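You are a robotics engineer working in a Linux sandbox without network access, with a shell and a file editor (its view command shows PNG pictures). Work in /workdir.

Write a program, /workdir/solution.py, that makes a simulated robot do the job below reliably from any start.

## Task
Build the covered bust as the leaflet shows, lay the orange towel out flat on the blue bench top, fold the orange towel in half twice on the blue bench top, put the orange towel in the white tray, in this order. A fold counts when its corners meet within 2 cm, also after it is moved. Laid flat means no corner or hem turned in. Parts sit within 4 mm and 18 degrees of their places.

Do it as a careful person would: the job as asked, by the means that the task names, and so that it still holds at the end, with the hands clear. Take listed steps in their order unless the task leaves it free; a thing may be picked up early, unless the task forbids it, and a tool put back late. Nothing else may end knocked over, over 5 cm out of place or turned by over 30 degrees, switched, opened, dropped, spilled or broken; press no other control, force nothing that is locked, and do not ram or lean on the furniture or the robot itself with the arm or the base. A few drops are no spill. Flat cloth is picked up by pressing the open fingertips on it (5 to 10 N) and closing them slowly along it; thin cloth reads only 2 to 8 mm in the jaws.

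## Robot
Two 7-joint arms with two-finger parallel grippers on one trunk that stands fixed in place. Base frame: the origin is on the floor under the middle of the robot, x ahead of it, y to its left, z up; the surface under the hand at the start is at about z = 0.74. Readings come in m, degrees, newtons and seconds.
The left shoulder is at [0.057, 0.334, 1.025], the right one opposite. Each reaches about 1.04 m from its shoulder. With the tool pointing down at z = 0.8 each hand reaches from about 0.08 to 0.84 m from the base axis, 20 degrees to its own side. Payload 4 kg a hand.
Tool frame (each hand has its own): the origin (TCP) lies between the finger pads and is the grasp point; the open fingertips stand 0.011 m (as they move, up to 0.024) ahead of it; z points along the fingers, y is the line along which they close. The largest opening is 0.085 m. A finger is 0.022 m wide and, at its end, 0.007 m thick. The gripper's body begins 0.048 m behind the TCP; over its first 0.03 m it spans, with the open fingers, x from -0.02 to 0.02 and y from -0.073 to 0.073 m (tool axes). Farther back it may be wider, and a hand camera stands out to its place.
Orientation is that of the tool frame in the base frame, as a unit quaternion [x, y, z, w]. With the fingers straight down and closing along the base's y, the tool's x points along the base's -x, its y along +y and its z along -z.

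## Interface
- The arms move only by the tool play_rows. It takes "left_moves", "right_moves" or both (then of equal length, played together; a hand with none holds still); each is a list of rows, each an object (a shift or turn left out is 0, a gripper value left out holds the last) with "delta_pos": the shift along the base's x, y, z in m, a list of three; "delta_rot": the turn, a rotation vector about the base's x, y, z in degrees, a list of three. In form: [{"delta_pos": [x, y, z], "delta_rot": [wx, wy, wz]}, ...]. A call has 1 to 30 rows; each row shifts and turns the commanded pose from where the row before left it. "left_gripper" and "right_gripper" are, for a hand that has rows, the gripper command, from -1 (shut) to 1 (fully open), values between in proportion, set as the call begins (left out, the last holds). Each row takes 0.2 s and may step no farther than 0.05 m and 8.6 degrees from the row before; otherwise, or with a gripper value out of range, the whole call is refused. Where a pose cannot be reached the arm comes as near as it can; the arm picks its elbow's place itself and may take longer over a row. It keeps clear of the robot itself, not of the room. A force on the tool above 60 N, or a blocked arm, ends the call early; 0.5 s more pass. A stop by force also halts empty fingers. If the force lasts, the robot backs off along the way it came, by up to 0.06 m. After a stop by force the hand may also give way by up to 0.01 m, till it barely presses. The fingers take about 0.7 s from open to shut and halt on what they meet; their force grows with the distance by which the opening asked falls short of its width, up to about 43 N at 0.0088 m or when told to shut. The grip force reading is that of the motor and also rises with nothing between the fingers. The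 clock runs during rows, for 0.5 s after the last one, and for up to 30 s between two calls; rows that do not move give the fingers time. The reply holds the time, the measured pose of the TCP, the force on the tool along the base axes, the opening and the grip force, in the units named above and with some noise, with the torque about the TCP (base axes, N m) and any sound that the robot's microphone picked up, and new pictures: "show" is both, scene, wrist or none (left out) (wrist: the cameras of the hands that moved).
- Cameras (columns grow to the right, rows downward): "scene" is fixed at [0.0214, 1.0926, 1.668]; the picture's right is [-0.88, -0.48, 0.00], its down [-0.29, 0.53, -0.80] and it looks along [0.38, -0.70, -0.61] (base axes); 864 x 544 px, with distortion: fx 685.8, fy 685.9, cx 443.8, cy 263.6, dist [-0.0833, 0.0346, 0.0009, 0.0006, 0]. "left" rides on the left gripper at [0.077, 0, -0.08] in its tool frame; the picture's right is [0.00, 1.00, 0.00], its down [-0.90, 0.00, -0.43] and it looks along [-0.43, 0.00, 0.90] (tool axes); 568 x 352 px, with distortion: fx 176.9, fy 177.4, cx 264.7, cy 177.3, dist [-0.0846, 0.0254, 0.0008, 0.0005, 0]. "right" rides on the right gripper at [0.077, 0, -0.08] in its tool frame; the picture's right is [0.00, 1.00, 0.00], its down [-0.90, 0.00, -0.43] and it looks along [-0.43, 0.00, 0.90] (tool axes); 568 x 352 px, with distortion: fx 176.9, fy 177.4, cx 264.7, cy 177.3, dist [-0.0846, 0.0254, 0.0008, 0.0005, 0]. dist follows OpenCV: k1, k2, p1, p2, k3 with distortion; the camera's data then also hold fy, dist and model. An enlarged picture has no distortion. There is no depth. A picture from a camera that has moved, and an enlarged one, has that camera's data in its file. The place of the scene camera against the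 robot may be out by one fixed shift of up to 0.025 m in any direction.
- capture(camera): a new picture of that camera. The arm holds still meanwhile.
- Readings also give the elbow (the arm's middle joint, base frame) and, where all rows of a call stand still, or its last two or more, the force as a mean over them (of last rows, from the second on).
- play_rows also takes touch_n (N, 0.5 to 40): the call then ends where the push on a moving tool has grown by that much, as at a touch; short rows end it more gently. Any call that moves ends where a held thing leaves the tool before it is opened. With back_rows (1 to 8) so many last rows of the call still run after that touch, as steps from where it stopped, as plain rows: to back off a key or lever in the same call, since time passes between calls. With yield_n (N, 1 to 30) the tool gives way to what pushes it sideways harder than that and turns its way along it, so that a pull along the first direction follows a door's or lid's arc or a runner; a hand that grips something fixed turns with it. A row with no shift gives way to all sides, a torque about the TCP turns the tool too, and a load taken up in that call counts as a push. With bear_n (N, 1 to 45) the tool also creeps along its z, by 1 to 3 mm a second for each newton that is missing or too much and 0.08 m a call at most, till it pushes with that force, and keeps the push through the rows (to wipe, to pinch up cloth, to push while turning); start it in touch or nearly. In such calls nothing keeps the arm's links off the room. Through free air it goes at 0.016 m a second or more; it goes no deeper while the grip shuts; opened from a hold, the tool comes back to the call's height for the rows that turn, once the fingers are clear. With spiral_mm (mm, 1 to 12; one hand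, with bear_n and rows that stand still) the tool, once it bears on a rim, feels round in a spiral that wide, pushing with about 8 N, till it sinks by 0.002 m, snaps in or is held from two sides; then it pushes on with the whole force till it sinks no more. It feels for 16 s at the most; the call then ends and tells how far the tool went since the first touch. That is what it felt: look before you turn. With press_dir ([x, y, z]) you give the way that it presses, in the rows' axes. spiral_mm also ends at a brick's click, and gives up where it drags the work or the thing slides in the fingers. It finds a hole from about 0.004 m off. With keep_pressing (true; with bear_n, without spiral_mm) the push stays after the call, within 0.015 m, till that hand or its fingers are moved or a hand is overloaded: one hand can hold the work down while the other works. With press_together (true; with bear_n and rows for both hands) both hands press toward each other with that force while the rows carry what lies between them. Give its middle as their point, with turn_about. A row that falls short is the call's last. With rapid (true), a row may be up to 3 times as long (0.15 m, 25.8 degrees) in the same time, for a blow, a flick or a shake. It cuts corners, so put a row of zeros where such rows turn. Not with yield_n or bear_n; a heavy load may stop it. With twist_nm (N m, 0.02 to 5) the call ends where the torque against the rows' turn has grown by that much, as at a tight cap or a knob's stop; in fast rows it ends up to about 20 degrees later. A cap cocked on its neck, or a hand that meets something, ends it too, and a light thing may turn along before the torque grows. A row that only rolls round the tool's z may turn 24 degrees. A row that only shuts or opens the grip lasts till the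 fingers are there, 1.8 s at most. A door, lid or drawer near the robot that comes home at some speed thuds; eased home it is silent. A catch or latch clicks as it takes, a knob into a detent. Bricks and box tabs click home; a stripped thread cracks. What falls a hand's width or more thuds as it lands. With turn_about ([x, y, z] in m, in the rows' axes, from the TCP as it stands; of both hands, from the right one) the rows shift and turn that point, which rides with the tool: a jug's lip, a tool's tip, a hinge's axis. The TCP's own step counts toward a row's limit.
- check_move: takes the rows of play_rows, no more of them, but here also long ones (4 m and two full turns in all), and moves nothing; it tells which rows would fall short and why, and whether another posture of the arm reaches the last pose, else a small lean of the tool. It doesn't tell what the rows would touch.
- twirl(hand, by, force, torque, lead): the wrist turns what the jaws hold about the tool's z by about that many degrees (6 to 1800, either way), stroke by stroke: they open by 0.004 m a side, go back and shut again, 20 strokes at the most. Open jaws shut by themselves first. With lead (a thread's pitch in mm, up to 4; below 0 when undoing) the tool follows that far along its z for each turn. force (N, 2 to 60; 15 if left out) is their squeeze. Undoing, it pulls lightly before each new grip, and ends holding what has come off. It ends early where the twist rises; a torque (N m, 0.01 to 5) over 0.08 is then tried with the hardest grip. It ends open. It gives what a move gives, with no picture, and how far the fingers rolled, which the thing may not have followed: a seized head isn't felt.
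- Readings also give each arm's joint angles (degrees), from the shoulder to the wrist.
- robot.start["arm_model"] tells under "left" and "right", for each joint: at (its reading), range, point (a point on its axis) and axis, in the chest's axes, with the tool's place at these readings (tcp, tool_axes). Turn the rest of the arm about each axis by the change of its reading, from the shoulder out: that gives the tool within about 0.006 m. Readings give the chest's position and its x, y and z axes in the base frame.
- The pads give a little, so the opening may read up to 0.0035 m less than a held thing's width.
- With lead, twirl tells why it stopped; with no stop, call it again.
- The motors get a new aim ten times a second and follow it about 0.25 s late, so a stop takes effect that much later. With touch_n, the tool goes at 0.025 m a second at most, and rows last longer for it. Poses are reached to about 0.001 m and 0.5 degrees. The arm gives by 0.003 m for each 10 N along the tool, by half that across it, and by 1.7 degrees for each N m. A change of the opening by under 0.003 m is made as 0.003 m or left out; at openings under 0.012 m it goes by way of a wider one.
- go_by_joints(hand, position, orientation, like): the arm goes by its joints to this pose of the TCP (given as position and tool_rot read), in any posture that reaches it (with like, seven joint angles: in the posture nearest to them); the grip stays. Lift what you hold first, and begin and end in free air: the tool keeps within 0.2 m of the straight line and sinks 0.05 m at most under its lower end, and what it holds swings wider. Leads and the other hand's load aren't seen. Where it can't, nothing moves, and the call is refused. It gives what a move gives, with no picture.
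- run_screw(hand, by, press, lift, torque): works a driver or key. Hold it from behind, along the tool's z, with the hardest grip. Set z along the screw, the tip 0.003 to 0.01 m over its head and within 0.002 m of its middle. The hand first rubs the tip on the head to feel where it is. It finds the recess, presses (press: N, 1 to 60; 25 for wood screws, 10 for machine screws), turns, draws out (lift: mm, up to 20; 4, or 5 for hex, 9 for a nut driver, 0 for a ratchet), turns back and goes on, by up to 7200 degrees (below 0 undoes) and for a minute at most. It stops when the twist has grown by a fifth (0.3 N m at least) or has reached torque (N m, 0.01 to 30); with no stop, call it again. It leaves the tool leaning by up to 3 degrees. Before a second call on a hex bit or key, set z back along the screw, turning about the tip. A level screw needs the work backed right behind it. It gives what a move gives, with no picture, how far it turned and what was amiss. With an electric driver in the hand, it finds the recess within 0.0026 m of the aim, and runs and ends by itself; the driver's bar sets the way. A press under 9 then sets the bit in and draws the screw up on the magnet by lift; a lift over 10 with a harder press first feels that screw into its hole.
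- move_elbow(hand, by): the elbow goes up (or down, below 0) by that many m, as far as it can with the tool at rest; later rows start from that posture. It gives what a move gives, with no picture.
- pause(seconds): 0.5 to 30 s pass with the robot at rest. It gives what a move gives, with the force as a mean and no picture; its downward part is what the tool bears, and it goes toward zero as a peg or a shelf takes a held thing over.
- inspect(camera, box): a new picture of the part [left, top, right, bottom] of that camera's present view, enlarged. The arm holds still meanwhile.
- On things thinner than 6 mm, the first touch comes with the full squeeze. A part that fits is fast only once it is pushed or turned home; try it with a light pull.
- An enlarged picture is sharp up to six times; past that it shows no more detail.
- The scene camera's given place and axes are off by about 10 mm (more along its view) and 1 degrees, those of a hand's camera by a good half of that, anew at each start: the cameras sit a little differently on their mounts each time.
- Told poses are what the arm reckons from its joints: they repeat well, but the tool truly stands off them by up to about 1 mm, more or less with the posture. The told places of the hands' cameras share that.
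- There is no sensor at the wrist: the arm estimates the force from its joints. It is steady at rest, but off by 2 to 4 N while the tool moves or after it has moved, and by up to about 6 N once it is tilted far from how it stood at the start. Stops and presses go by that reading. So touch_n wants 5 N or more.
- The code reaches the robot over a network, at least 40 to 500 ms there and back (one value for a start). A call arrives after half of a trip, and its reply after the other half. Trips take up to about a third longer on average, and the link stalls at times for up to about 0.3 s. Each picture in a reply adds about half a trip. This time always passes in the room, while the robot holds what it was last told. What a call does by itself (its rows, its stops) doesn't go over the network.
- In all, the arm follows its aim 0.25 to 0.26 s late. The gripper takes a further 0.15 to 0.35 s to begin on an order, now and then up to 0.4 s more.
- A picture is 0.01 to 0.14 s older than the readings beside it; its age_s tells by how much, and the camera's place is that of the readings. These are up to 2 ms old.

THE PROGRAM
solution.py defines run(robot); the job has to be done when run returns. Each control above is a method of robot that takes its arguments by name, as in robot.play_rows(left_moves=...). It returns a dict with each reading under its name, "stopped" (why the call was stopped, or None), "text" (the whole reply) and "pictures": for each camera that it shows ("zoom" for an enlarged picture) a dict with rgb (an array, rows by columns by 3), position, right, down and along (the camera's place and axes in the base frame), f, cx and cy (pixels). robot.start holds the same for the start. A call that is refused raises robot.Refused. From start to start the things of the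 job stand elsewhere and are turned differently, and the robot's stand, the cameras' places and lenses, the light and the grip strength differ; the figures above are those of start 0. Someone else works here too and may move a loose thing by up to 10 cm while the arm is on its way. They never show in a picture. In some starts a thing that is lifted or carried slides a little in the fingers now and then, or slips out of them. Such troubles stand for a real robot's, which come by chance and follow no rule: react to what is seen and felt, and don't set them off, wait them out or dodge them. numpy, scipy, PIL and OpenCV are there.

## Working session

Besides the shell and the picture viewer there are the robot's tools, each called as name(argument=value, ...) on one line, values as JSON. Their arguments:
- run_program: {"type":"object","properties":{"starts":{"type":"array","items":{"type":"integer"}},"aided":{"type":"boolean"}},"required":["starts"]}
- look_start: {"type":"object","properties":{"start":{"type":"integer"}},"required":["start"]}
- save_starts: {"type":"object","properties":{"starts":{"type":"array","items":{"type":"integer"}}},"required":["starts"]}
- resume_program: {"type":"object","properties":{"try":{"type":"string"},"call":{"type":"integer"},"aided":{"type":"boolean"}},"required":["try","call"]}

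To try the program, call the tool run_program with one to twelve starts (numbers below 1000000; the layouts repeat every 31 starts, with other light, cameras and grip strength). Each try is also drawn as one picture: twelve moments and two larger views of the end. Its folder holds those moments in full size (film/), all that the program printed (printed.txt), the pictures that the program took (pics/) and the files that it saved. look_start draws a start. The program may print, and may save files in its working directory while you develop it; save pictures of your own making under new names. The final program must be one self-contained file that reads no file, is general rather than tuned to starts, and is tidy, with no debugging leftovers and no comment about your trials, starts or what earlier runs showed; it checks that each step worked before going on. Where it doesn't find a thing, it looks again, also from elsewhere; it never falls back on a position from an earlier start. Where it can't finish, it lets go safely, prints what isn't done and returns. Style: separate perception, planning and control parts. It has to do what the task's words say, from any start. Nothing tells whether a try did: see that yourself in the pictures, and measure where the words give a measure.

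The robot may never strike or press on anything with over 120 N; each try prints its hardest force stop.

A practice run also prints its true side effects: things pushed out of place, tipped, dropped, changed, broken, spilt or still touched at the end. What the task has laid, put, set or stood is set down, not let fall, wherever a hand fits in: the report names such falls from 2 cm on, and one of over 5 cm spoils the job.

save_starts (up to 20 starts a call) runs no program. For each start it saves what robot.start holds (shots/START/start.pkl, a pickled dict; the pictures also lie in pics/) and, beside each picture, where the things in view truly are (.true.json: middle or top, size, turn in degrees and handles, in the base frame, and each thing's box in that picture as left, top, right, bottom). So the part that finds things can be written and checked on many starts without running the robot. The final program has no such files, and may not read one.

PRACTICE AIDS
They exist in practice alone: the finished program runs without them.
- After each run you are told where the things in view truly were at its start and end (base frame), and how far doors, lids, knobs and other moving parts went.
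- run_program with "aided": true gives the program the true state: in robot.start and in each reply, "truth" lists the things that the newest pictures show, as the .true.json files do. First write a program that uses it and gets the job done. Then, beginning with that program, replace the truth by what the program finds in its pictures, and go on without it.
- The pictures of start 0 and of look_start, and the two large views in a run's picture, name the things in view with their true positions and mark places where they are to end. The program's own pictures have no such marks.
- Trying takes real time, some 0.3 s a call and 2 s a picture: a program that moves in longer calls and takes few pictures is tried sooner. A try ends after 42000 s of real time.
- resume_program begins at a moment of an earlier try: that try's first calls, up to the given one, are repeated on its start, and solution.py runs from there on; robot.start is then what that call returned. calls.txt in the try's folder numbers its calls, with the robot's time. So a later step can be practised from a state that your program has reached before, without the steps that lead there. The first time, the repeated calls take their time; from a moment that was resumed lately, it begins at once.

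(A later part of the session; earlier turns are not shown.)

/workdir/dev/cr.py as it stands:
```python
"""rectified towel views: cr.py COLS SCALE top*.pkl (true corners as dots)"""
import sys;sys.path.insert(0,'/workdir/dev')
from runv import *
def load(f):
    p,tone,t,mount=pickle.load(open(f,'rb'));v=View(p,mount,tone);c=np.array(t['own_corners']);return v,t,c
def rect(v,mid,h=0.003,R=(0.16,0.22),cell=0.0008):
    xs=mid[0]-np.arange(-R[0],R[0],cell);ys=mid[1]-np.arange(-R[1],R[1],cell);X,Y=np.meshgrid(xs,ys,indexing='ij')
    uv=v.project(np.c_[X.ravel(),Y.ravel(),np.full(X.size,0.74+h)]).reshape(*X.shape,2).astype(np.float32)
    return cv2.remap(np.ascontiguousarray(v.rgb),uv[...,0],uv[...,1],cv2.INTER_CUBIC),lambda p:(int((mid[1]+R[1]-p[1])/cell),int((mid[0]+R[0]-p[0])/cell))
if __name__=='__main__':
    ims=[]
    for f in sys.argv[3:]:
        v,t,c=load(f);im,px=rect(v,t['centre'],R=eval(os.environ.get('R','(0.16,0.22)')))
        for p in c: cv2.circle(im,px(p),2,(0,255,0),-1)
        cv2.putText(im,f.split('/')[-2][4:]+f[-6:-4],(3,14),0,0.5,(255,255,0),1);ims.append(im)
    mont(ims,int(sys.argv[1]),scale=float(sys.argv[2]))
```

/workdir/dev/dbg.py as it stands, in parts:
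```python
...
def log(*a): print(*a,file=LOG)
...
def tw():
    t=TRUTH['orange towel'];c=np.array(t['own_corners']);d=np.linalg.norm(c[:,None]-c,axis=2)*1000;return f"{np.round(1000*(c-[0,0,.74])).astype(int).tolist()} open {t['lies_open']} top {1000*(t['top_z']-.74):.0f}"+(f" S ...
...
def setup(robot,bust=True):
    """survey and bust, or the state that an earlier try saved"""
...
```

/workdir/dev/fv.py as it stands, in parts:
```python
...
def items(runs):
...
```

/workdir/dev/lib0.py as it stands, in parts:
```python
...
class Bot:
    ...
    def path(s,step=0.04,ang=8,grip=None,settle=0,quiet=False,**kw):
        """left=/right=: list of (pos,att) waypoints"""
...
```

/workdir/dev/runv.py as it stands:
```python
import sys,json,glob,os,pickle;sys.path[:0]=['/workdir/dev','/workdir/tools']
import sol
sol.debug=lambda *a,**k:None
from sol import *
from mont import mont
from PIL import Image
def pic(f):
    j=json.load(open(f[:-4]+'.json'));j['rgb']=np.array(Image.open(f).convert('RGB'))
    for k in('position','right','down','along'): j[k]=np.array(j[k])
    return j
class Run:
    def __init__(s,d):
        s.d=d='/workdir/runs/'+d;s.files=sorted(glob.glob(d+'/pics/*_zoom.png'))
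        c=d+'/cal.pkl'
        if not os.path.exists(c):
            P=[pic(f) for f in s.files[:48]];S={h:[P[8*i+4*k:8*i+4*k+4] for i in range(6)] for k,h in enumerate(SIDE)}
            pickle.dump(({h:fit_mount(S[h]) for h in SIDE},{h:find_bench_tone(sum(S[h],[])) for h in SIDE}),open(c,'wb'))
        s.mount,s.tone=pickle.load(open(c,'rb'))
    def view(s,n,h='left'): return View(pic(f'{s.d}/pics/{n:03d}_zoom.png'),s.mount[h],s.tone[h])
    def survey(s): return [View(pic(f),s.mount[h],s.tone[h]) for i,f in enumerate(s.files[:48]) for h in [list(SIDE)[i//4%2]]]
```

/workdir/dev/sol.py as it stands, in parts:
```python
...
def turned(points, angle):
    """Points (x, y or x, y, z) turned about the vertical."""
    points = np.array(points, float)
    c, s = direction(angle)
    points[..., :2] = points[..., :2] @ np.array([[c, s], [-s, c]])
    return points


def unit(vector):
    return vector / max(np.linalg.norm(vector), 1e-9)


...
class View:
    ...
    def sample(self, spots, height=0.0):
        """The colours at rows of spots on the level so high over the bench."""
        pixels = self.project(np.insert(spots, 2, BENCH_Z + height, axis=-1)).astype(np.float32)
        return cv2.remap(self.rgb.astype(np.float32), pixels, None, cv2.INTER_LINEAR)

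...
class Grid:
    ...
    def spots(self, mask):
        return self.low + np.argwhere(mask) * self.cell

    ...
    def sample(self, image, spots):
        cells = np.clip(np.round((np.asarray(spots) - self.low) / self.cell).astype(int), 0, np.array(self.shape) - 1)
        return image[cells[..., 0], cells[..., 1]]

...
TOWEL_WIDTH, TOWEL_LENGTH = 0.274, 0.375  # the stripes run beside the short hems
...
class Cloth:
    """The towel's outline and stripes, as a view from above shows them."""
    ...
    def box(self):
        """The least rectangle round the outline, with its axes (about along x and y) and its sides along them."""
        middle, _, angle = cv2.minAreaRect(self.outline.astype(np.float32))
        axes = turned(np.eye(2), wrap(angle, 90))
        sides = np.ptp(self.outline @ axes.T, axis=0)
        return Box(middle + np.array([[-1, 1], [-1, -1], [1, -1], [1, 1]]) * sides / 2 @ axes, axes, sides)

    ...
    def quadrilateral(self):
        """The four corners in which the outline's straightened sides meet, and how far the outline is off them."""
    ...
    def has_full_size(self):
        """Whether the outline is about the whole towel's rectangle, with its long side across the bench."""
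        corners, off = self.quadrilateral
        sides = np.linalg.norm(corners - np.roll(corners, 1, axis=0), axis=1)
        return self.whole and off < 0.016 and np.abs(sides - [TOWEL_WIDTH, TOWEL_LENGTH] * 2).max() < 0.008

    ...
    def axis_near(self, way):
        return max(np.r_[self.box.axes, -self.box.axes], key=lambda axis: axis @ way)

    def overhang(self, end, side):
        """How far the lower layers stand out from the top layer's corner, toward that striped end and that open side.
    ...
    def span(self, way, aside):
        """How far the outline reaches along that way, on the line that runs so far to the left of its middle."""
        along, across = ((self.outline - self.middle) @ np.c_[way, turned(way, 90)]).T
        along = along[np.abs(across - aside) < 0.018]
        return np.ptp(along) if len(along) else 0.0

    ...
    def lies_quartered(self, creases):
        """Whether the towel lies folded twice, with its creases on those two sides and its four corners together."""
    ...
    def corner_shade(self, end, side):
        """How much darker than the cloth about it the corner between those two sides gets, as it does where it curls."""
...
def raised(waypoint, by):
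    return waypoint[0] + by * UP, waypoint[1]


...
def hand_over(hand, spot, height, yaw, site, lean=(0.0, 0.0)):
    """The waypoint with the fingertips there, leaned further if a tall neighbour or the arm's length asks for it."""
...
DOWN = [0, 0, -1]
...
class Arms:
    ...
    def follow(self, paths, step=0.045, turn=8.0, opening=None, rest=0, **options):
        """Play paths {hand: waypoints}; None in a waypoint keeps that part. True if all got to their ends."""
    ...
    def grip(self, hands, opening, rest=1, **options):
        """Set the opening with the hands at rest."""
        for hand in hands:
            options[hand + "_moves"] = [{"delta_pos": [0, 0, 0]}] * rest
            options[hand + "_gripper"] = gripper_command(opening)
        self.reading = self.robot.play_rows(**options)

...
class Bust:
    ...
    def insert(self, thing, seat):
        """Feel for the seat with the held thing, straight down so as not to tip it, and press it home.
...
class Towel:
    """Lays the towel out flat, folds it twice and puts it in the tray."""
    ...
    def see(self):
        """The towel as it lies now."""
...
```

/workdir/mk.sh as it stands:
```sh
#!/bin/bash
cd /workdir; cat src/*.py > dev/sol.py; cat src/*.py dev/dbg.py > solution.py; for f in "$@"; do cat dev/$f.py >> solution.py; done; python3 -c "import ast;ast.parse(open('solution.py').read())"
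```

View /workdir/view/a.png

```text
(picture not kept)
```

```bash
cd /workdir && cat > dev/ks.py <<'E'
import sys;sys.path.insert(0,'/workdir/dev')
from cr import *
import re
I=lambda x:np.round(1000*np.array(x)).astype(int)
def state(d,n):
    v,t,c=load(f'{d}/top{n:02d}.pkl');s=Cloth(v,np.array(t['centre']),0.002);q,off=s.quadrilateral
    k=np.linalg.norm(c[:,None,:2]-q,axis=2).argmin(0);A,B=s.box.axes;out=np.array([unit(x*A+y*B) for x,y in((-1,1),(-1,-1),(1,-1),(1,1))])
    sh=[s.corner_shade(x*A,y*B) for x,y in((-1,1),(-1,-1),(1,-1),(1,1))]
    return dict(k=k,inw=((q-c[k,:2])*out).sum(1),z=c[k,2]-.74,gap=cKDTree(s.outline).query(q)[0],sh=np.array(sh),off=off,q=q)
rows=[]
for d in sorted(glob.glob(f'/workdir/runs/{sys.argv[1]}_start*')):
    L=[l for l in open(d+'/log.txt') if 'VIEW' in l or 'stroked' in l]
    for i,l in enumerate(L):
        if 'VIEW' in l and i+1<len(L) and 'stroked' in L[i+1]:
            a=int(re.search(r'VIEW(\d+)',l)[1])
            if os.path.exists(f'{d}/top{a+1:02d}.pkl'): rows.append((d.split('start')[1],a,state(d,a),state(d,a+1)))
pickle.dump(rows,open('/workdir/dev/ks.pkl','wb'))
for s,a,p,q in rows:
    o=[f"c{j}(k{p['k'][j]}) in {I(p['inw'][j])}>{I(q['inw'][j])} z {I(p['z'][j])}>{I(q['z'][j])} gap {I(p['gap'][j])}>{I(q['gap'][j])} sh {100*p['sh'][j]:.0f}>{100*q['sh'][j]:.0f}" for j in range(4) if max(p['inw'][j],q['inw'][j])>0.0095]
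    if o: print(f'{s}:{a}',' | '.join(o))
print(len(rows))
E
python3 dev/ks.py 137
```

```text
100:21 c3(k3) in 19>26 z 1>1 gap 9>14 sh 26>15
100:23 c3(k3) in 31>31 z 1>1 gap 14>15 sh 17>18
100:25 c3(k3) in 30>31 z 1>1 gap 15>16 sh 21>18
100:27 c3(k3) in 32>31 z 1>1 gap 16>16 sh 18>17
100:31 c0(k3) in 27>15 z 13>17 gap 14>10 sh 53>68 | c3(k2) in 10>9 z 3>3 gap 7>6 sh 9>8
100:33 c0(k3) in 15>14 z 18>18 gap 10>9 sh 62>65
100:35 c3(k3) in 28>28 z 1>1 gap 14>13 sh 21>22
100:37 c3(k3) in 15>25 z 1>1 gap 9>12 sh 24>20
100:39 c3(k3) in 17>24 z 1>1 gap 9>11 sh 17>16
100:41 c0(k3) in 19>11 z 14>17 gap 13>6 sh 50>58 | c2(k1) in 11>2 z 22>14 gap 6>2 sh 39>6
100:43 c3(k3) in 20>23 z 7>1 gap 11>9 sh 12>8
102:57 c0(k1) in 11>7 z 19>15 gap 6>3 sh 43>24 | c2(k3) in 11>12 z 1>1 gap 10>10 sh 6>2
103:4 c0(k3) in 13>4 z 17>15 gap 12>1 sh 107>43
103:23 c1(k1) in 12>4 z 11>8 gap 9>4 sh 47>19 | c3(k3) in 17>17 z 1>1 gap 9>9 sh 9>10
103:45 c2(k3) in 10>8 z 16>15 gap 5>4 sh 22>15
103:53 c3(k3) in 33>36 z 1>1 gap 16>17 sh 8>7
103:55 c3(k3) in 26>26 z 1>1 gap 14>16 sh 17>15
103:57 c3(k3) in 26>25 z 1>1 gap 16>15 sh 14>15
104:12 c3(k0) in 10>3 z 18>9 gap 8>1 sh 34>12
104:19 c3(k3) in 13>3 z 12>9 gap 3>0 sh 18>10
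104:41 c1(k3) in 14>4 z 12>6 gap 15>7 sh 34>13 | c3(k1) in 12>11 z 1>1 gap 7>8 sh 11>11
104:51 c2(k3) in 20>8 z 23>17 gap 9>2 sh 44>15
104:59 c0(k3) in 10>5 z 16>11 gap 6>2 sh 47>21
105:25 c1(k3) in 14>7 z 15>11 gap 12>5 sh 72>20
106:57 c3(k1) in 13>6 z 1>1 gap 14>10 sh 20>14
107:18 c0(k3) in 15>12 z 22>21 gap 9>6 sh 73>69
107:20 c0(k3) in 20>12 z 12>18 gap 10>6 sh 37>62
108:25 c0(k1) in 17>5 z 10>9 gap 15>3 sh 61>16
98:23 c2(k1) in 26>13 z 17>21 gap 13>6 sh 32>35
99:12 c2(k1) in 16>3 z 21>10 gap 12>4 sh 38>5
45
```

```bash
cd /workdir && grep -h "VIEW4 " runs/137_start103/log.txt | cut -c1-120;  grep -h "VIEW18 " runs/137_start107/log.txt | cut -c1-120; grep -h "VIEW2[0-3] " runs/137_start100/log.txt | cut -c1-120; cat > dev/d5.py <<'E'

def run(robot):
    global STATE
    STATE=open('/workdir/dev/state.txt').read().strip()
    S,A,P=setup(robot);T=Towel(P);cloth=T.see()
    def tz(tag):
        S.capture(camera='scene');log(f'#{S.n} {tag} {tw()}')
    q=cloth.quadrilateral[0];a,b=cloth.box.axes
    W={h:[hand_over(h,q[k]-i*unit(x*a+y*b),z,yaw,T.site) for i,z in((0.045,0.12),(0.045,0.02),(0.026,0.011),(0.012,0.003))] for h,k,x,y,yaw in(('left',0,-1,1,45),('right',2,1,-1,-135))}
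    A.follow({h:w[:2] for h,w in W.items()},step=0.03,opening=0)
    for force,wait in((8,0),(8,10),(8,30),(25,0),(25,10)):
        A.follow({h:w[2:] for h,w in W.items()},step=0.006)
        A.grip(W,0,rest=5,bear_n=force,press_dir=DOWN)
        if wait: S.pause(seconds=wait)
        A.follow({h:[raised(w[-1],0.03),w[1]] for h,w in W.items()},step=0.02,rest=3);tz(f'{force} N {wait} s')
E
./mk.sh d5; echo 117_start74 > dev/state.txt
```

```text
#345 t546 VIEW4 [[370, -227, 1], [639, -234, 1], [658, 135, 1], [405, 142, 17]] open 0.97 top 19 area 0.98 whole True mi
#458 t872 VIEW18 [[459, -334, 1], [732, -322, 2], [733, 44, 1], [476, 29, 22]] open 0.99 top 22 area 0.99 whole True mis
#529 t987 VIEW20 [[623, -182, 15], [374, -178, 1], [371, 177, 1], [625, 157, 1]] open 0.9 top 18 area 0.91 whole True mi
#539 t1007 VIEW21 [[588, -185, 1], [320, -187, 1], [315, 181, 1], [583, 166, 1]] open 0.98 top 15 area 0.99 whole True m
#549 t1032 VIEW22 [[591, -185, 1], [320, -187, 1], [315, 181, 1], [572, 168, 1]] open 0.98 top 10 area 0.99 whole True m
#567 t1069 VIEW23 [[640, -149, 1], [365, -149, 1], [375, 220, 1], [623, 195, 1]] open 0.99 top 11 area 0.99 whole True m
```

resume_program(try="117_start74", call=216, aided=true)

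```text
start 74: the program ran to its end; ended at 462 s after 32 calls; force stops 0; side effects: none; picture: runs/138_start74/film.png
truly, at the start (base frame, m): walnut plinth middle [0.419, 0.492, 0.761], turned -64.0 degrees; grey bust neck middle [0.528, 0.168, 0.772], turned 89.0 degrees; grey bust head middle [0.481, 0.315, 0.773], turned -29.0 degrees; clear dust cover middle [0.592, 0.48, 0.825], turned -163.0 degrees; orange towel middle [0.557, -0.023, 0.758], its own corners [[0.512, 0.022, 0.741], [0.629, 0.066, 0.753], [0.609, -0.052, 0.789], [0.476, -0.15, 0.741]], 32% lying open; blue bench top top [0.67, 0.0, 0.74], turned -90.0 degrees; white tray top [0.51, -0.37, 0.744], turned -90.0 degrees; bust stand middle [0.615, 0.29, 0.757], turned -90.0 degrees
truly, at the end (base frame, m): walnut plinth middle [0.614, 0.268, 0.781], turned -91.0 degrees; grey bust neck middle [0.614, 0.273, 0.814], turned -90.0 degrees; grey bust head middle [0.614, 0.298, 0.863], turned -92.0 degrees; clear dust cover middle [0.614, 0.288, 0.839], turned -165.0 degrees; orange towel middle [0.513, -0.032, 0.741], its own corners [[0.383, -0.226, 0.741], [0.654, -0.208, 0.759], [0.641, 0.156, 0.751], [0.378, 0.146, 0.759]], 100% lying open; blue bench top top [0.67, 0.0, 0.74], turned -90.0 degrees; white tray top [0.51, -0.37, 0.744], turned -90.0 degrees; white tray middle [0.51, -0.37, 0.755], turned -90.0 degrees; bust stand middle [0.615, 0.29, 0.757], turned -90.0 degrees; leaflet middle [0.879, -0.113, 0.873], turned -80.0 degrees
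```

```bash
cd /workdir; cut -c1-160 runs/138_start74/log.txt | sed 's/| w.*//'
```

```text
state /workdir/runs/117_start74/state.pkl
#6 t375 site (np.float64(0.308), np.float64(-0.02999999999999975)) 
#8 t378 VIEW1 [[379, -223, 1], [637, -200, 23], [641, 155, 11], [381, 143, 23]] open 0.99 top 23 area 0.98 whole True misfit 7 sides [272.5 374.7 270.6 367.2] s
#13 8 N 0 s [[379, -223, 1], [651, -208, 17], [641, 155, 11], [378, 146, 20]] open 0.99 top 20
#18 8 N 10 s [[379, -224, 1], [652, -208, 17], [641, 155, 11], [378, 147, 18]] open 1.0 top 18
#23 8 N 30 s [[380, -224, 1], [652, -209, 17], [641, 155, 11], [378, 147, 19]] open 0.99 top 19
#27 25 N 0 s [[382, -225, 1], [653, -208, 18], [641, 155, 11], [378, 146, 19]] open 0.99 top 19
#32 25 N 10 s [[383, -226, 1], [654, -208, 18], [641, 156, 11], [378, 146, 19]] open 1.0 top 19
```

```bash
cd /workdir && cat > dev/ear.py <<'E'
import sys;sys.path.insert(0,'/workdir/dev')
from cr import *
import re
rows=[]
for d in sorted(glob.glob('/workdir/runs/1[013][4678]_start*')):
    r=d.split('/')[-1][:3]
    if r not in('106','108','114','117','137'): continue
    L=[l for l in open(d+'/log.txt') if 'VIEW' in l or 'stroked' in l]
    for i,l in enumerate(L):
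        m=re.search(r'VIEW(\d+).* open ([\d.]+)',l)
        if not m or float(m[2])<0.94: continue
        v,t,c=load(f'{d}/top{int(m[1]):02d}.pkl');s=Cloth(v,np.array(t['centre']),0.002)
        if not s.has_full_size(): continue
        q,off=s.quadrilateral;k=np.linalg.norm(c[:,None,:2]-q,axis=2).argmin(0);A,B=s.box.axes
        for j,(x,y) in enumerate(((-1,1),(-1,-1),(1,-1),(1,1))):
            e=[unit(q[(j+1)%4]-q[j]),unit(q[j-1]-q[j])];P=np.array([(a,b) for a in np.arange(.001,.03,.001) for b in np.arange(.001,.03,.001) if a+b<.03])
            lack=1-s.grid.sample(s.mask,q[j]+P@e).mean()
            rows.append((f"{r}:{d.split('start')[1]}:{m[1]}",j,'stroked' in L[i-1],(q[j]-c[k[j],:2])@unit(x*A+y*B),c[k[j],2]-.74,cKDTree(s.outline).query(q[j])[0],lack,s.corner_shade(x*A,y*B),off))
pickle.dump(rows,open('/workdir/dev/ear.pkl','wb'))
E
python3 dev/ear.py; cat > dev/ear2.py <<'E'
import pickle,numpy as np
R=pickle.load(open('/workdir/dev/ear.pkl','rb'));print(len(R))
f=lambda r:f"{r[0]}/{r[1]}{'K' if r[2] else ''}(in{1000*r[3]:.0f} g{1000*r[5]:.0f} l{100*r[6]:.0f} s{100*r[7]:.0f})"
print('UNDER',*[f(r) for r in sorted(R,key=lambda r:r[5]) if r[3]>0.0125 and r[4]<0.008 and r[5]<0.012])
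good=[r for r in R if r[3]<0.009]
for n,g in(('good',good),('good after stroke',[r for r in good if r[2]]),('mid low',[r for r in R if 0.009<=r[3]<=0.0125 and r[4]<0.008]),('up',[r for r in R if r[3]>0.0125 and r[4]>=0.008])):
    print(n,len(g),'gap',np.round(1000*np.percentile([r[5] for r in g],[0,10,50,90,97,100]),1),'lack',np.round(100*np.percentile([r[6] for r in g],[0,10,50,90,97,100])),'shade',np.round(100*np.percentile([r[7] for r in g],[0,10,50,90,97,100])))
print('UP gap>7 shade<.3',*[f(r) for r in R if r[4]>=0.008 and r[5]>0.007 and r[7]<0.3])
print('LOW gap>7 shade>.3',*[f(r) for r in R if r[4]<0.008 and r[5]>0.007 and r[7]>=0.3])
print('UP after stroke',*[f(r)+f'z{1000*r[4]:.0f}' for r in R if r[2] and r[4]>=0.015])
E
python3 dev/ear2.py
```

```text
916
UNDER 114:70:4/3(in18 g5 l20 s9) 117:76:8/3(in13 g6 l38 s7) 137:100:37/3(in15 g9 l17 s24) 137:100:39/3(in17 g9 l19 s17) 137:100:21/3(in19 g9 l38 s26) 137:103:24/3K(in17 g9 l16 s10) 137:103:23/3(in17 g9 l16 s9) 114:70:4/2(in20 g9 l51 s7) 137:100:44/3K(in23 g9 l19 s8) 137:100:43/3(in20 g11 l24 s12) 137:100:40/3K(in24 g11 l28 s16)
good 772 gap [ 0.   0.7  2.8  6.   7.7 10.9] lack [ 0.  0.  4. 19. 31. 48.] shade [  2.   5.   9.  24.  41. 110.]
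good after stroke 154 gap [0.  0.6 2.5 5.7 6.6 9.7] lack [ 0.  0.  3. 17. 25. 40.] shade [ 2.  5.  9. 17. 24. 43.]
mid low 13 gap [ 6.3  6.8  9.8 11.8 12.3 12.6] lack [ 8.  9. 29. 56. 61. 63.] shade [ 2.  6. 14. 29. 44. 51.]
up 66 gap [ 3.   5.7 10.4 14.1 15.2 15.8] lack [ 2. 16. 38. 70. 77. 87.] shade [ 14.  25.  40.  66. 109. 151.]
UP gap>7 shade<.3 106:12:21/2(in13 g12 l37 s14) 106:2:4/3(in14 g9 l50 s18) 106:24:17/2(in13 g8 l28 s26) 108:34:6/2(in17 g13 l67 s26) 108:34:7/2(in17 g13 l67 s30) 108:43:17/1(in8 g7 l21 s29) 108:44:11/3(in23 g11 l43 s27) 114:68:8/3(in19 g15 l70 s29) 117:74:5/0(in13 g7 l26 s29) 117:79:23/2(in14 g9 l16 s21)
LOW gap>7 shade>.3 106:2:9/3(in9 g12 l52 s31) 106:3:8/3(in25 g13 l75 s35) 108:35:14/3(in7 g7 l29 s51) 108:58:8/1(in10 g11 l57 s51) 114:64:17/3(in6 g7 l19 s33) 117:74:44/1(in6 g7 l21 s50)
UP after stroke 137:100:32/0K(in15 g10 l23 s68)z17 137:100:34/0K(in14 g9 l21 s65)z18 137:100:42/0K(in11 g6 l10 s58)z17 137:102:58/0K(in7 g3 l2 s24)z15 137:103:5/0K(in4 g1 l2 s43)z15 137:103:46/2K(in8 g4 l2 s15)z15 137:104:52/2K(in8 g2 l7 s15)z17 137:104:60/2K(in2 g1 l0 s10)z15 137:107:19/0K(in12 g6 l7 s69)z21 137:107:21/0K(in12 g6 l7 s62)z18 137:98:24/2K(in13 g6 l7 s35)z21 137:99:13/0K(in4 g1 l2 s16)z17
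```

```bash
cd /workdir && cat tools/pkdata.py dev/pf.py
```

```text
"""collect packet views -> dev/pkdata.pkl : list of (run,start,n,tag,file,lowfile)"""
import sys,re,glob,pickle
out=[]
for d in sorted(glob.glob('/workdir/runs/1[0-9][0-9]_start*')):
    r=d.split('/')[-1][:3]
    if int(r)<int(sys.argv[1]): continue
    try: L=open(d+'/log.txt').read().split('\n')
    except: continue
    tag=None
    for i,l in enumerate(L):
        if 'FOLD 2' in l: tag='F2'
        if ' STOW' in l: tag='ST'
        if (m:=re.search(r'VIEW(\d+)',l)) and tag:
            n=int(m[1]);low=None
            for k in range(i+1,min(i+5,len(L))):
                if 'corner height' in L[k]: low=f'{d}/top{n+1:02d}.pkl'
            out.append((r,d.split('start')[1],n,tag,f'{d}/top{n:02d}.pkl',low));tag=None
pickle.dump(out,open('/workdir/dev/pkdata.pkl','wb'));print(len(out),sum(o[5] is not None for o in out))
import sys;sys.path.insert(0,'/workdir/dev')
from cr import *
D=pickle.load(open('/workdir/dev/pkdata.pkl','rb'));I=lambda x:np.round(1000*np.array(x)).astype(int)
rows=[]
for r,st,n,tag,f,low in D:
    v,t,c=load(f);s=Cloth(v,np.array(t['centre']),0.007+0.004*(tag=='ST'))
    cr=np.eye(2) if tag=='F2' else np.array([[0,-1.],[1,0]])
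    if tag=='ST' and int(r)<109: cr=np.array([[0,1.],[1,0]])
    side,end=(-s.axis_near(w) for w in cr);te=np.sign(turned(side,90)@end);true=I(np.linalg.norm(c[:,None]-c,axis=2).max())
    ok=s.lies_quartered(cr)
    if true>32 and not ok or (ok and true<18 and not (low and len(sys.argv)>1)): continue
    o=f"{r}:{st}:{n} {tag} {'ok' if ok else '--'} len {I([s.span(end,a)-TOWEL_LENGTH/2 for a in(-0.04,0.04)])} w {I([s.span(side,0.065*te)-TOWEL_WIDTH/2,s.span(side,-0.06*te)-TOWEL_WIDTH/2])} oh {I(s.overhang(end,side))} shade {s.corner_shade(end,side):.2f}"
    if low: lv=load(low)[0];o+=f" h {1000*s.corner_height(cr,lv):.0f} lowshade {Cloth(lv,s.middle,s.height).corner_shade(end,side):.2f}"
    rows.append((true,o))
for a,b in sorted(rows): print(a,b)
```

```bash
cd /workdir && cat > dev/pq.py <<'E'
import sys;sys.path.insert(0,'/workdir/dev')
from cr import *
import re
I=lambda x:np.round(1000*np.array(x)).astype(int)
rows=[]
for d in sorted(glob.glob('/workdir/runs/1[13][47]_start*')):
    r=d.split('/')[-1][:3]
    if r not in('114','117','137'): continue
    L=open(d+'/log.txt').read().split('\n');cr=None;tag=None;prev=None
    for i,l in enumerate(L):
        if 'FOLD 2' in l: cr=np.eye(2);tag='F2';prev=None
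        if m:=re.search(r'SLIDE \[.*\] (-?\d+)',l): cr=turned(cr,float(m[1]));tag='SL'
        if ' STOW' in l: tag='ST'
        if (m:=re.search(r'VIEW(\d+)',l)) and tag:
            f=f'{d}/top{int(m[1]):02d}.pkl';v,t,c=load(f);intray=tag=='ST' and t['centre'][1]<-0.25 or tag=='SL' and t['centre'][1]<-0.25
            if tag=='ST' and intray: cr=-cr
            s=Cloth(v,np.array(t['centre']),0.007+0.004*intray)
            if s.area<0.035:
                side,end=(-s.axis_near(w) for w in cr);te=np.sign(turned(side,90)@end);true=np.linalg.norm(c[:,None]-c,axis=2).max();xy=np.linalg.norm((c[:,None]-c)[...,:2],axis=2).max()
                st=(s.grid.spots(s.stripes)-s.middle)@end;stray=(st<((s.outline-s.middle)@end).max()-0.085).sum()
                rows.append(dict(n=f"{r}:{d.split('start')[1]}:{m[1]}",tag=tag,ok=s.lies_quartered(cr),true=true,xy=xy,len=[s.span(end,a)-TOWEL_LENGTH/2 for a in(-0.04,0.04)],
                  w=[s.span(side,0.065*te)-TOWEL_WIDTH/2,s.span(side,-0.06*te)-TOWEL_WIDTH/2],oh=s.overhang(end,side),shade=s.corner_shade(end,side),stray=stray,f=f,cr=cr))
            tag=None
pickle.dump(rows,open('/workdir/dev/pq.pkl','wb'))
E
python3 dev/pq.py; cat > dev/pq2.py <<'E'
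import pickle,numpy as np
I=lambda x:np.round(1000*np.array(x)).astype(int)
R=pickle.load(open('/workdir/dev/pq.pkl','rb'));print(len(R),sum(r['ok'] for r in R))
for r in sorted(R,key=lambda r:(r['ok'],r['true'])):
    if (r['ok'] and (r['true']>0.0185 or r['stray']>0)) or (not r['ok'] and r['true']<0.024): print(r['n'],r['tag'],'ok' if r['ok'] else '--',I(r['true']),I(r['xy']),'len',I(r['len']),'w',I(r['w']),'oh',I(r['oh']),f"sh {r['shade']:.2f}",r['stray'])
E
python3 dev/pq2.py
```

```text
168 120
137:102:28 SL -- 8 8 len [-1 -4] w [1 4] oh [-3  5] sh 0.42 0
114:62:28 SL -- 9 5 len [-1 -6] w [1 4] oh [-1  6] sh 0.40 2
117:75:8 SL -- 11 8 len [ 3 -2] w [0 4] oh [-2  5] sh 0.42 13
137:104:16 SL -- 11 7 len [ 2 -1] w [0 3] oh [-1  6] sh 0.34 0
137:105:18 SL -- 11 9 len [2 1] w [4 4] oh [-2  5] sh 0.31 0
117:80:19 SL -- 12 11 len [-2 -2] w [5 6] oh [3 4] sh 0.31 1
117:75:7 SL -- 12 9 len [ 0 -3] w [0 4] oh [-2  4] sh 0.43 0
117:80:18 SL -- 12 12 len [-2 -2] w [5 3] oh [3 3] sh 0.34 0
117:83:10 SL -- 12 5 len [-1 -2] w [1 2] oh [0 5] sh 0.31 0
117:74:22 SL -- 13 11 len [ 2 -3] w [2 5] oh [-2  7] sh 0.37 0
117:85:22 SL -- 13 13 len [-2 -1] w [5 3] oh [-3 10] sh 0.34 0
137:107:10 SL -- 13 11 len [ 0 -1] w [1 4] oh [-3  7] sh 0.41 0
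137:106:13 SL -- 14 13 len [ 0 -2] w [5 2] oh [-4 10] sh 0.34 0
117:74:21 SL -- 15 13 len [ 1 -2] w [3 4] oh [-2  7] sh 0.39 0
114:64:9 ST -- 15 15 len [4 0] w [ 6 -1] oh [11  1] sh 0.10 21
137:104:26 ST -- 15 12 len [ 4 -2] w [2 2] oh [1 5] sh 0.31 8
117:81:7 F2 -- 16 14 len [ 3 -1] w [7 7] oh [-2 14] sh 0.14 0
137:104:45 SL -- 16 16 len [-1 -3] w [1 4] oh [2 0] sh 0.41 0
114:62:27 SL -- 16 11 len [3 1] w [3 4] oh [-1  8] sh 0.53 0
117:74:10 ST -- 17 17 len [0 1] w [12  1] oh [8 0] sh 0.05 9
114:72:29 F2 -- 18 16 len [2 2] w [16  6] oh [-1  7] sh 0.18 10
114:62:11 ST -- 18 18 len [3 3] w [15  3] oh [8 3] sh 0.08 12
117:74:23 ST -- 18 17 len [ 2 -1] w [9 1] oh [9 3] sh 0.07 14
117:79:27 SL -- 19 8 len [ 2 -2] w [1 6] oh [-1  8] sh 0.34 2
117:74:47 SL -- 19 14 len [ 1 -2] w [-1  3] oh [-3  5] sh 0.31 0
117:79:26 SL -- 19 9 len [-1 -3] w [2 5] oh [-2 10] sh 0.31 0
137:106:60 F2 -- 19 19 len [ 3 -2] w [1 6] oh [14  4] sh 0.22 2
137:104:54 F2 -- 20 16 len [ 2 -1] w [8 6] oh [-3 15] sh 0.21 0
114:65:11 ST -- 21 21 len [3 1] w [12  2] oh [12  3] sh 0.07 11
117:74:49 ST -- 21 15 len [1 1] w [10  1] oh [10  2] sh 0.13 27
137:106:41 ST -- 22 20 len [7 1] w [5 2] oh [11  2] sh 0.21 41
137:98:20 SL -- 23 21 len [ 0 -4] w [0 4] oh [9 4] sh 0.32 0
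117:79:28 ST -- 23 19 len [ 3 -1] w [8 0] oh [11  3] sh 0.17 30
114:67:8 SL ok 5 4 len [ 0 -1] w [1 6] oh [-1  3] sh 0.12 3
114:63:6 F2 ok 5 4 len [2 1] w [3 5] oh [-1  2] sh 0.02 4
137:107:28 ST ok 6 5 len [2 0] w [-1  1] oh [2 3] sh 0.05 17
114:62:10 SL ok 6 5 len [ 0 -2] w [-1  6] oh [-1  3] sh 0.20 7
117:80:20 ST ok 6 4 len [ 1 -2] w [2 1] oh [0 2] sh 0.06 23
114:38:9 SL ok 7 6 len [-2 -2] w [1 4] oh [-2  7] sh 0.22 6
117:78:6 F2 ok 7 7 len [2 1] w [3 6] oh [-1  2] sh 0.04 6
137:99:17 SL ok 8 7 len [1 1] w [-1  6] oh [-2  4] sh 0.18 2
137:109:10 ST ok 9 9 len [ 2 -1] w [1 2] oh [0 4] sh 0.05 18
137:109:7 F2 ok 9 9 len [2 2] w [2 7] oh [-1  5] sh 0.02 5
137:101:9 SL ok 9 7 len [0 0] w [5 5] oh [0 2] sh 0.16 1
137:101:10 ST ok 9 6 len [2 1] w [1 2] oh [0 1] sh 0.05 19
114:62:29 ST ok 10 8 len [3 0] w [2 1] oh [2 2] sh 0.08 38
137:106:40 SL ok 10 8 len [ 1 -3] w [2 5] oh [2 2] sh 0.25 9
137:101:7 F2 ok 10 7 len [4 3] w [7 6] oh [0 3] sh 0.11 4
117:83:12 ST ok 10 6 len [0 0] w [1 0] oh [3 4] sh 0.18 19
114:71:18 SL ok 10 10 len [-1  0] w [0 6] oh [-2  5] sh 0.19 4
114:67:9 ST ok 11 10 len [1 0] w [1 2] oh [-1  2] sh 0.03 12
117:78:9 ST ok 11 10 len [ 2 -1] w [1 1] oh [0 0] sh 0.09 46
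114:65:10 SL ok 11 8 len [ 1 -3] w [1 4] oh [-2  3] sh 0.19 7
114:70:12 ST ok 11 11 len [1 1] w [0 2] oh [-1  1] sh 0.03 7
114:63:9 ST ok 11 11 len [ 4 -1] w [0 2] oh [1 3] sh 0.04 24
114:65:8 F2 ok 11 9 len [4 3] w [2 8] oh [-1  4] sh 0.12 3
117:75:6 F2 ok 12 9 len [3 0] w [1 6] oh [-1  5] sh 0.16 2
117:83:11 SL ok 12 6 len [-4 -6] w [0 5] oh [0 4] sh 0.19 1
117:85:24 ST ok 12 12 len [-1 -1] w [5 2] oh [8 3] sh 0.11 3
137:108:30 SL ok 13 10 len [0 0] w [2 6] oh [-1  3] sh 0.13 1
117:81:34 ST ok 13 9 len [2 0] w [1 1] oh [1 1] sh 0.20 26
117:75:9 ST ok 13 10 len [3 0] w [6 2] oh [-1  2] sh 0.06 40
137:99:18 ST ok 13 13 len [ 2 -2] w [5 1] oh [2 0] sh 0.15 14
117:85:23 SL ok 14 14 len [-4  0] w [4 6] oh [-3  8] sh 0.29 21
137:107:9 F2 ok 14 12 len [1 1] w [1 7] oh [-2  7] sh 0.17 1
137:105:30 SL ok 14 10 len [1 3] w [4 6] oh [-1  4] sh 0.14 5
117:77:9 ST ok 15 9 len [ 2 -1] w [2 2] oh [-1  1] sh 0.04 12
114:71:19 ST ok 15 13 len [8 2] w [3 1] oh [7 4] sh 0.06 16
137:108:31 ST ok 15 11 len [2 0] w [8 3] oh [0 1] sh 0.10 14
114:38:10 ST ok 16 15 len [ 1 -4] w [6 1] oh [2 9] sh 0.10 9
137:105:31 ST ok 16 8 len [4 0] w [2 4] oh [0 2] sh 0.07 23
137:103:12 F2 ok 17 17 len [4 4] w [0 6] oh [8 3] sh 0.22 8
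137:103:14 SL ok 17 17 len [5 1] w [0 4] oh [8 4] sh 0.15 9
137:104:25 SL ok 18 12 len [-1 -3] w [5 6] oh [-1 11] sh 0.23 18
117:79:25 F2 ok 19 9 len [0 0] w [4 8] oh [-1 10] sh 0.25 0
117:81:31 F2 ok 19 12 len [-1  0] w [6 6] oh [0 3] sh 0.15 3
117:81:33 SL ok 20 12 len [ 0 -3] w [5 4] oh [0 4] sh 0.14 0
117:74:46 F2 ok 20 16 len [ 2 -1] w [-1  8] oh [-3  5] sh 0.15 0
117:81:32 SL ok 20 11 len [-2 -1] w [6 3] oh [0 5] sh 0.19 0
117:74:9 SL ok 21 21 len [5 3] w [-2  5] oh [-2  3] sh 0.14 0
137:98:18 F2 ok 22 20 len [3 0] w [1 6] oh [8 5] sh 0.21 0
137:98:19 SL ok 22 21 len [ 2 -2] w [1 4] oh [7 4] sh 0.25 0
117:74:8 SL ok 23 23 len [1 0] w [-2  4] oh [-3  4] sh 0.19 0
117:74:7 F2 ok 24 24 len [2 1] w [-2  7] oh [-3  3] sh 0.12 0
137:100:46 F2 ok 26 25 len [-2  0] w [2 3] oh [4 1] sh 0.21 0
117:80:8 F2 ok 46 46 len [2 0] w [2 7] oh [1 2] sh 0.23 0
137:103:26 F2 ok 187 186 len [9 1] w [0 6] oh [4 4] sh 0.24 1031
137:103:27 SL ok 189 189 len [ 4 -1] w [0 5] oh [2 3] sh 0.28 1109
137:103:28 SL ok 192 192 len [ 5 -3] w [3 5] oh [4 4] sh 0.22 1111
137:103:29 SL ok 193 192 len [ 4 -4] w [3 5] oh [4 3] sh 0.23 1185
137:103:30 SL ok 194 193 len [ 4 -4] w [4 4] oh [4 3] sh 0.25 1133
137:103:36 ST ok 196 196 len [7 0] w [3 1] oh [4 2] sh 0.23 1229
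137:103:32 SL ok 196 196 len [ 8 -1] w [3 1] oh [3 1] sh 0.24 1192
137:103:34 ST ok 197 196 len [8 0] w [3 2] oh [3 1] sh 0.22 1229
137:103:33 SL ok 197 197 len [ 7 -2] w [3 1] oh [4 2] sh 0.25 1218
137:103:35 SL ok 198 197 len [7 0] w [3 3] oh [4 1] sh 0.22 1213
```

```bash
cd /workdir && python3 - <<'E'
import pickle,numpy as np
I=lambda x:np.round(1000*np.array(x)).astype(int)
R=pickle.load(open('/workdir/dev/pq.pkl','rb'))
for r in R:
    geo=max(map(abs,r['len']))<0.009 and abs(r['w'][1])<0.018 and np.hypot(max(abs(r['w'][0]),r['oh'][1]),r['oh'][0])<0.0115
    if geo and r['shade']>=0.26 and (r['tag']!='SL' or r['true']>0.02): print(r['n'],r['tag'],I(r['true']),I(r['xy']),f"{r['shade']:.2f}")
print([ (t,np.round(np.percentile([r['shade'] for r in R if r['tag']==t and r['true']<0.018],[50,90,100]),2)) for t in('F2','SL','ST')])
E
grep -h "corner height" runs/137_start*/log.txt | sed 's/| w.*//'; grep -n "SLIP\|left the tool" -B2 runs/137_start109/log.txt | cut -c1-200 | tail -4
```

```text
117:76:22 F2 25 20 0.35
117:76:23 SL 25 21 0.40
117:76:24 SL 25 20 0.33
117:76:25 ST 26 21 0.37
117:80:9 SL 45 45 0.52
117:80:10 SL 46 46 0.47
117:80:11 ST 34 32 0.33
137:100:47 SL 27 26 0.38
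137:103:27 SL 189 189 0.28
137:104:26 ST 15 12 0.31
137:98:20 SL 23 21 0.32
[('F2', array([0.14, 0.22, 0.25])), ('SL', array([0.21, 0.4 , 0.53])), ('ST', array([0.07, 0.17, 0.31]))]
#321 t646 corner height 2 shade 0.03 
#681 t1498 corner height 5 shade 0.07 
#596 t1213 corner height 4 shade 0.04 
#657 t1266 corner height 5 shade 0.08 
#275 t521 corner height -1 shade 0.03 
#579 t1273 corner height 1 shade 0.04 
#424 t839 corner height -0 shade 0.05 
92-#242 t430 QUARTERED | w 85.2 F [-0.8, -0.6, -0.2] j7 92
93-#242 t430 SLIDE [-64.4  -4.3] 1 | w 85.2 F [-0.8, -0.6, -0.2] j7 92
94:  STOP 442.3 stopped in row 3 (right hand): the held thing left the tool
```

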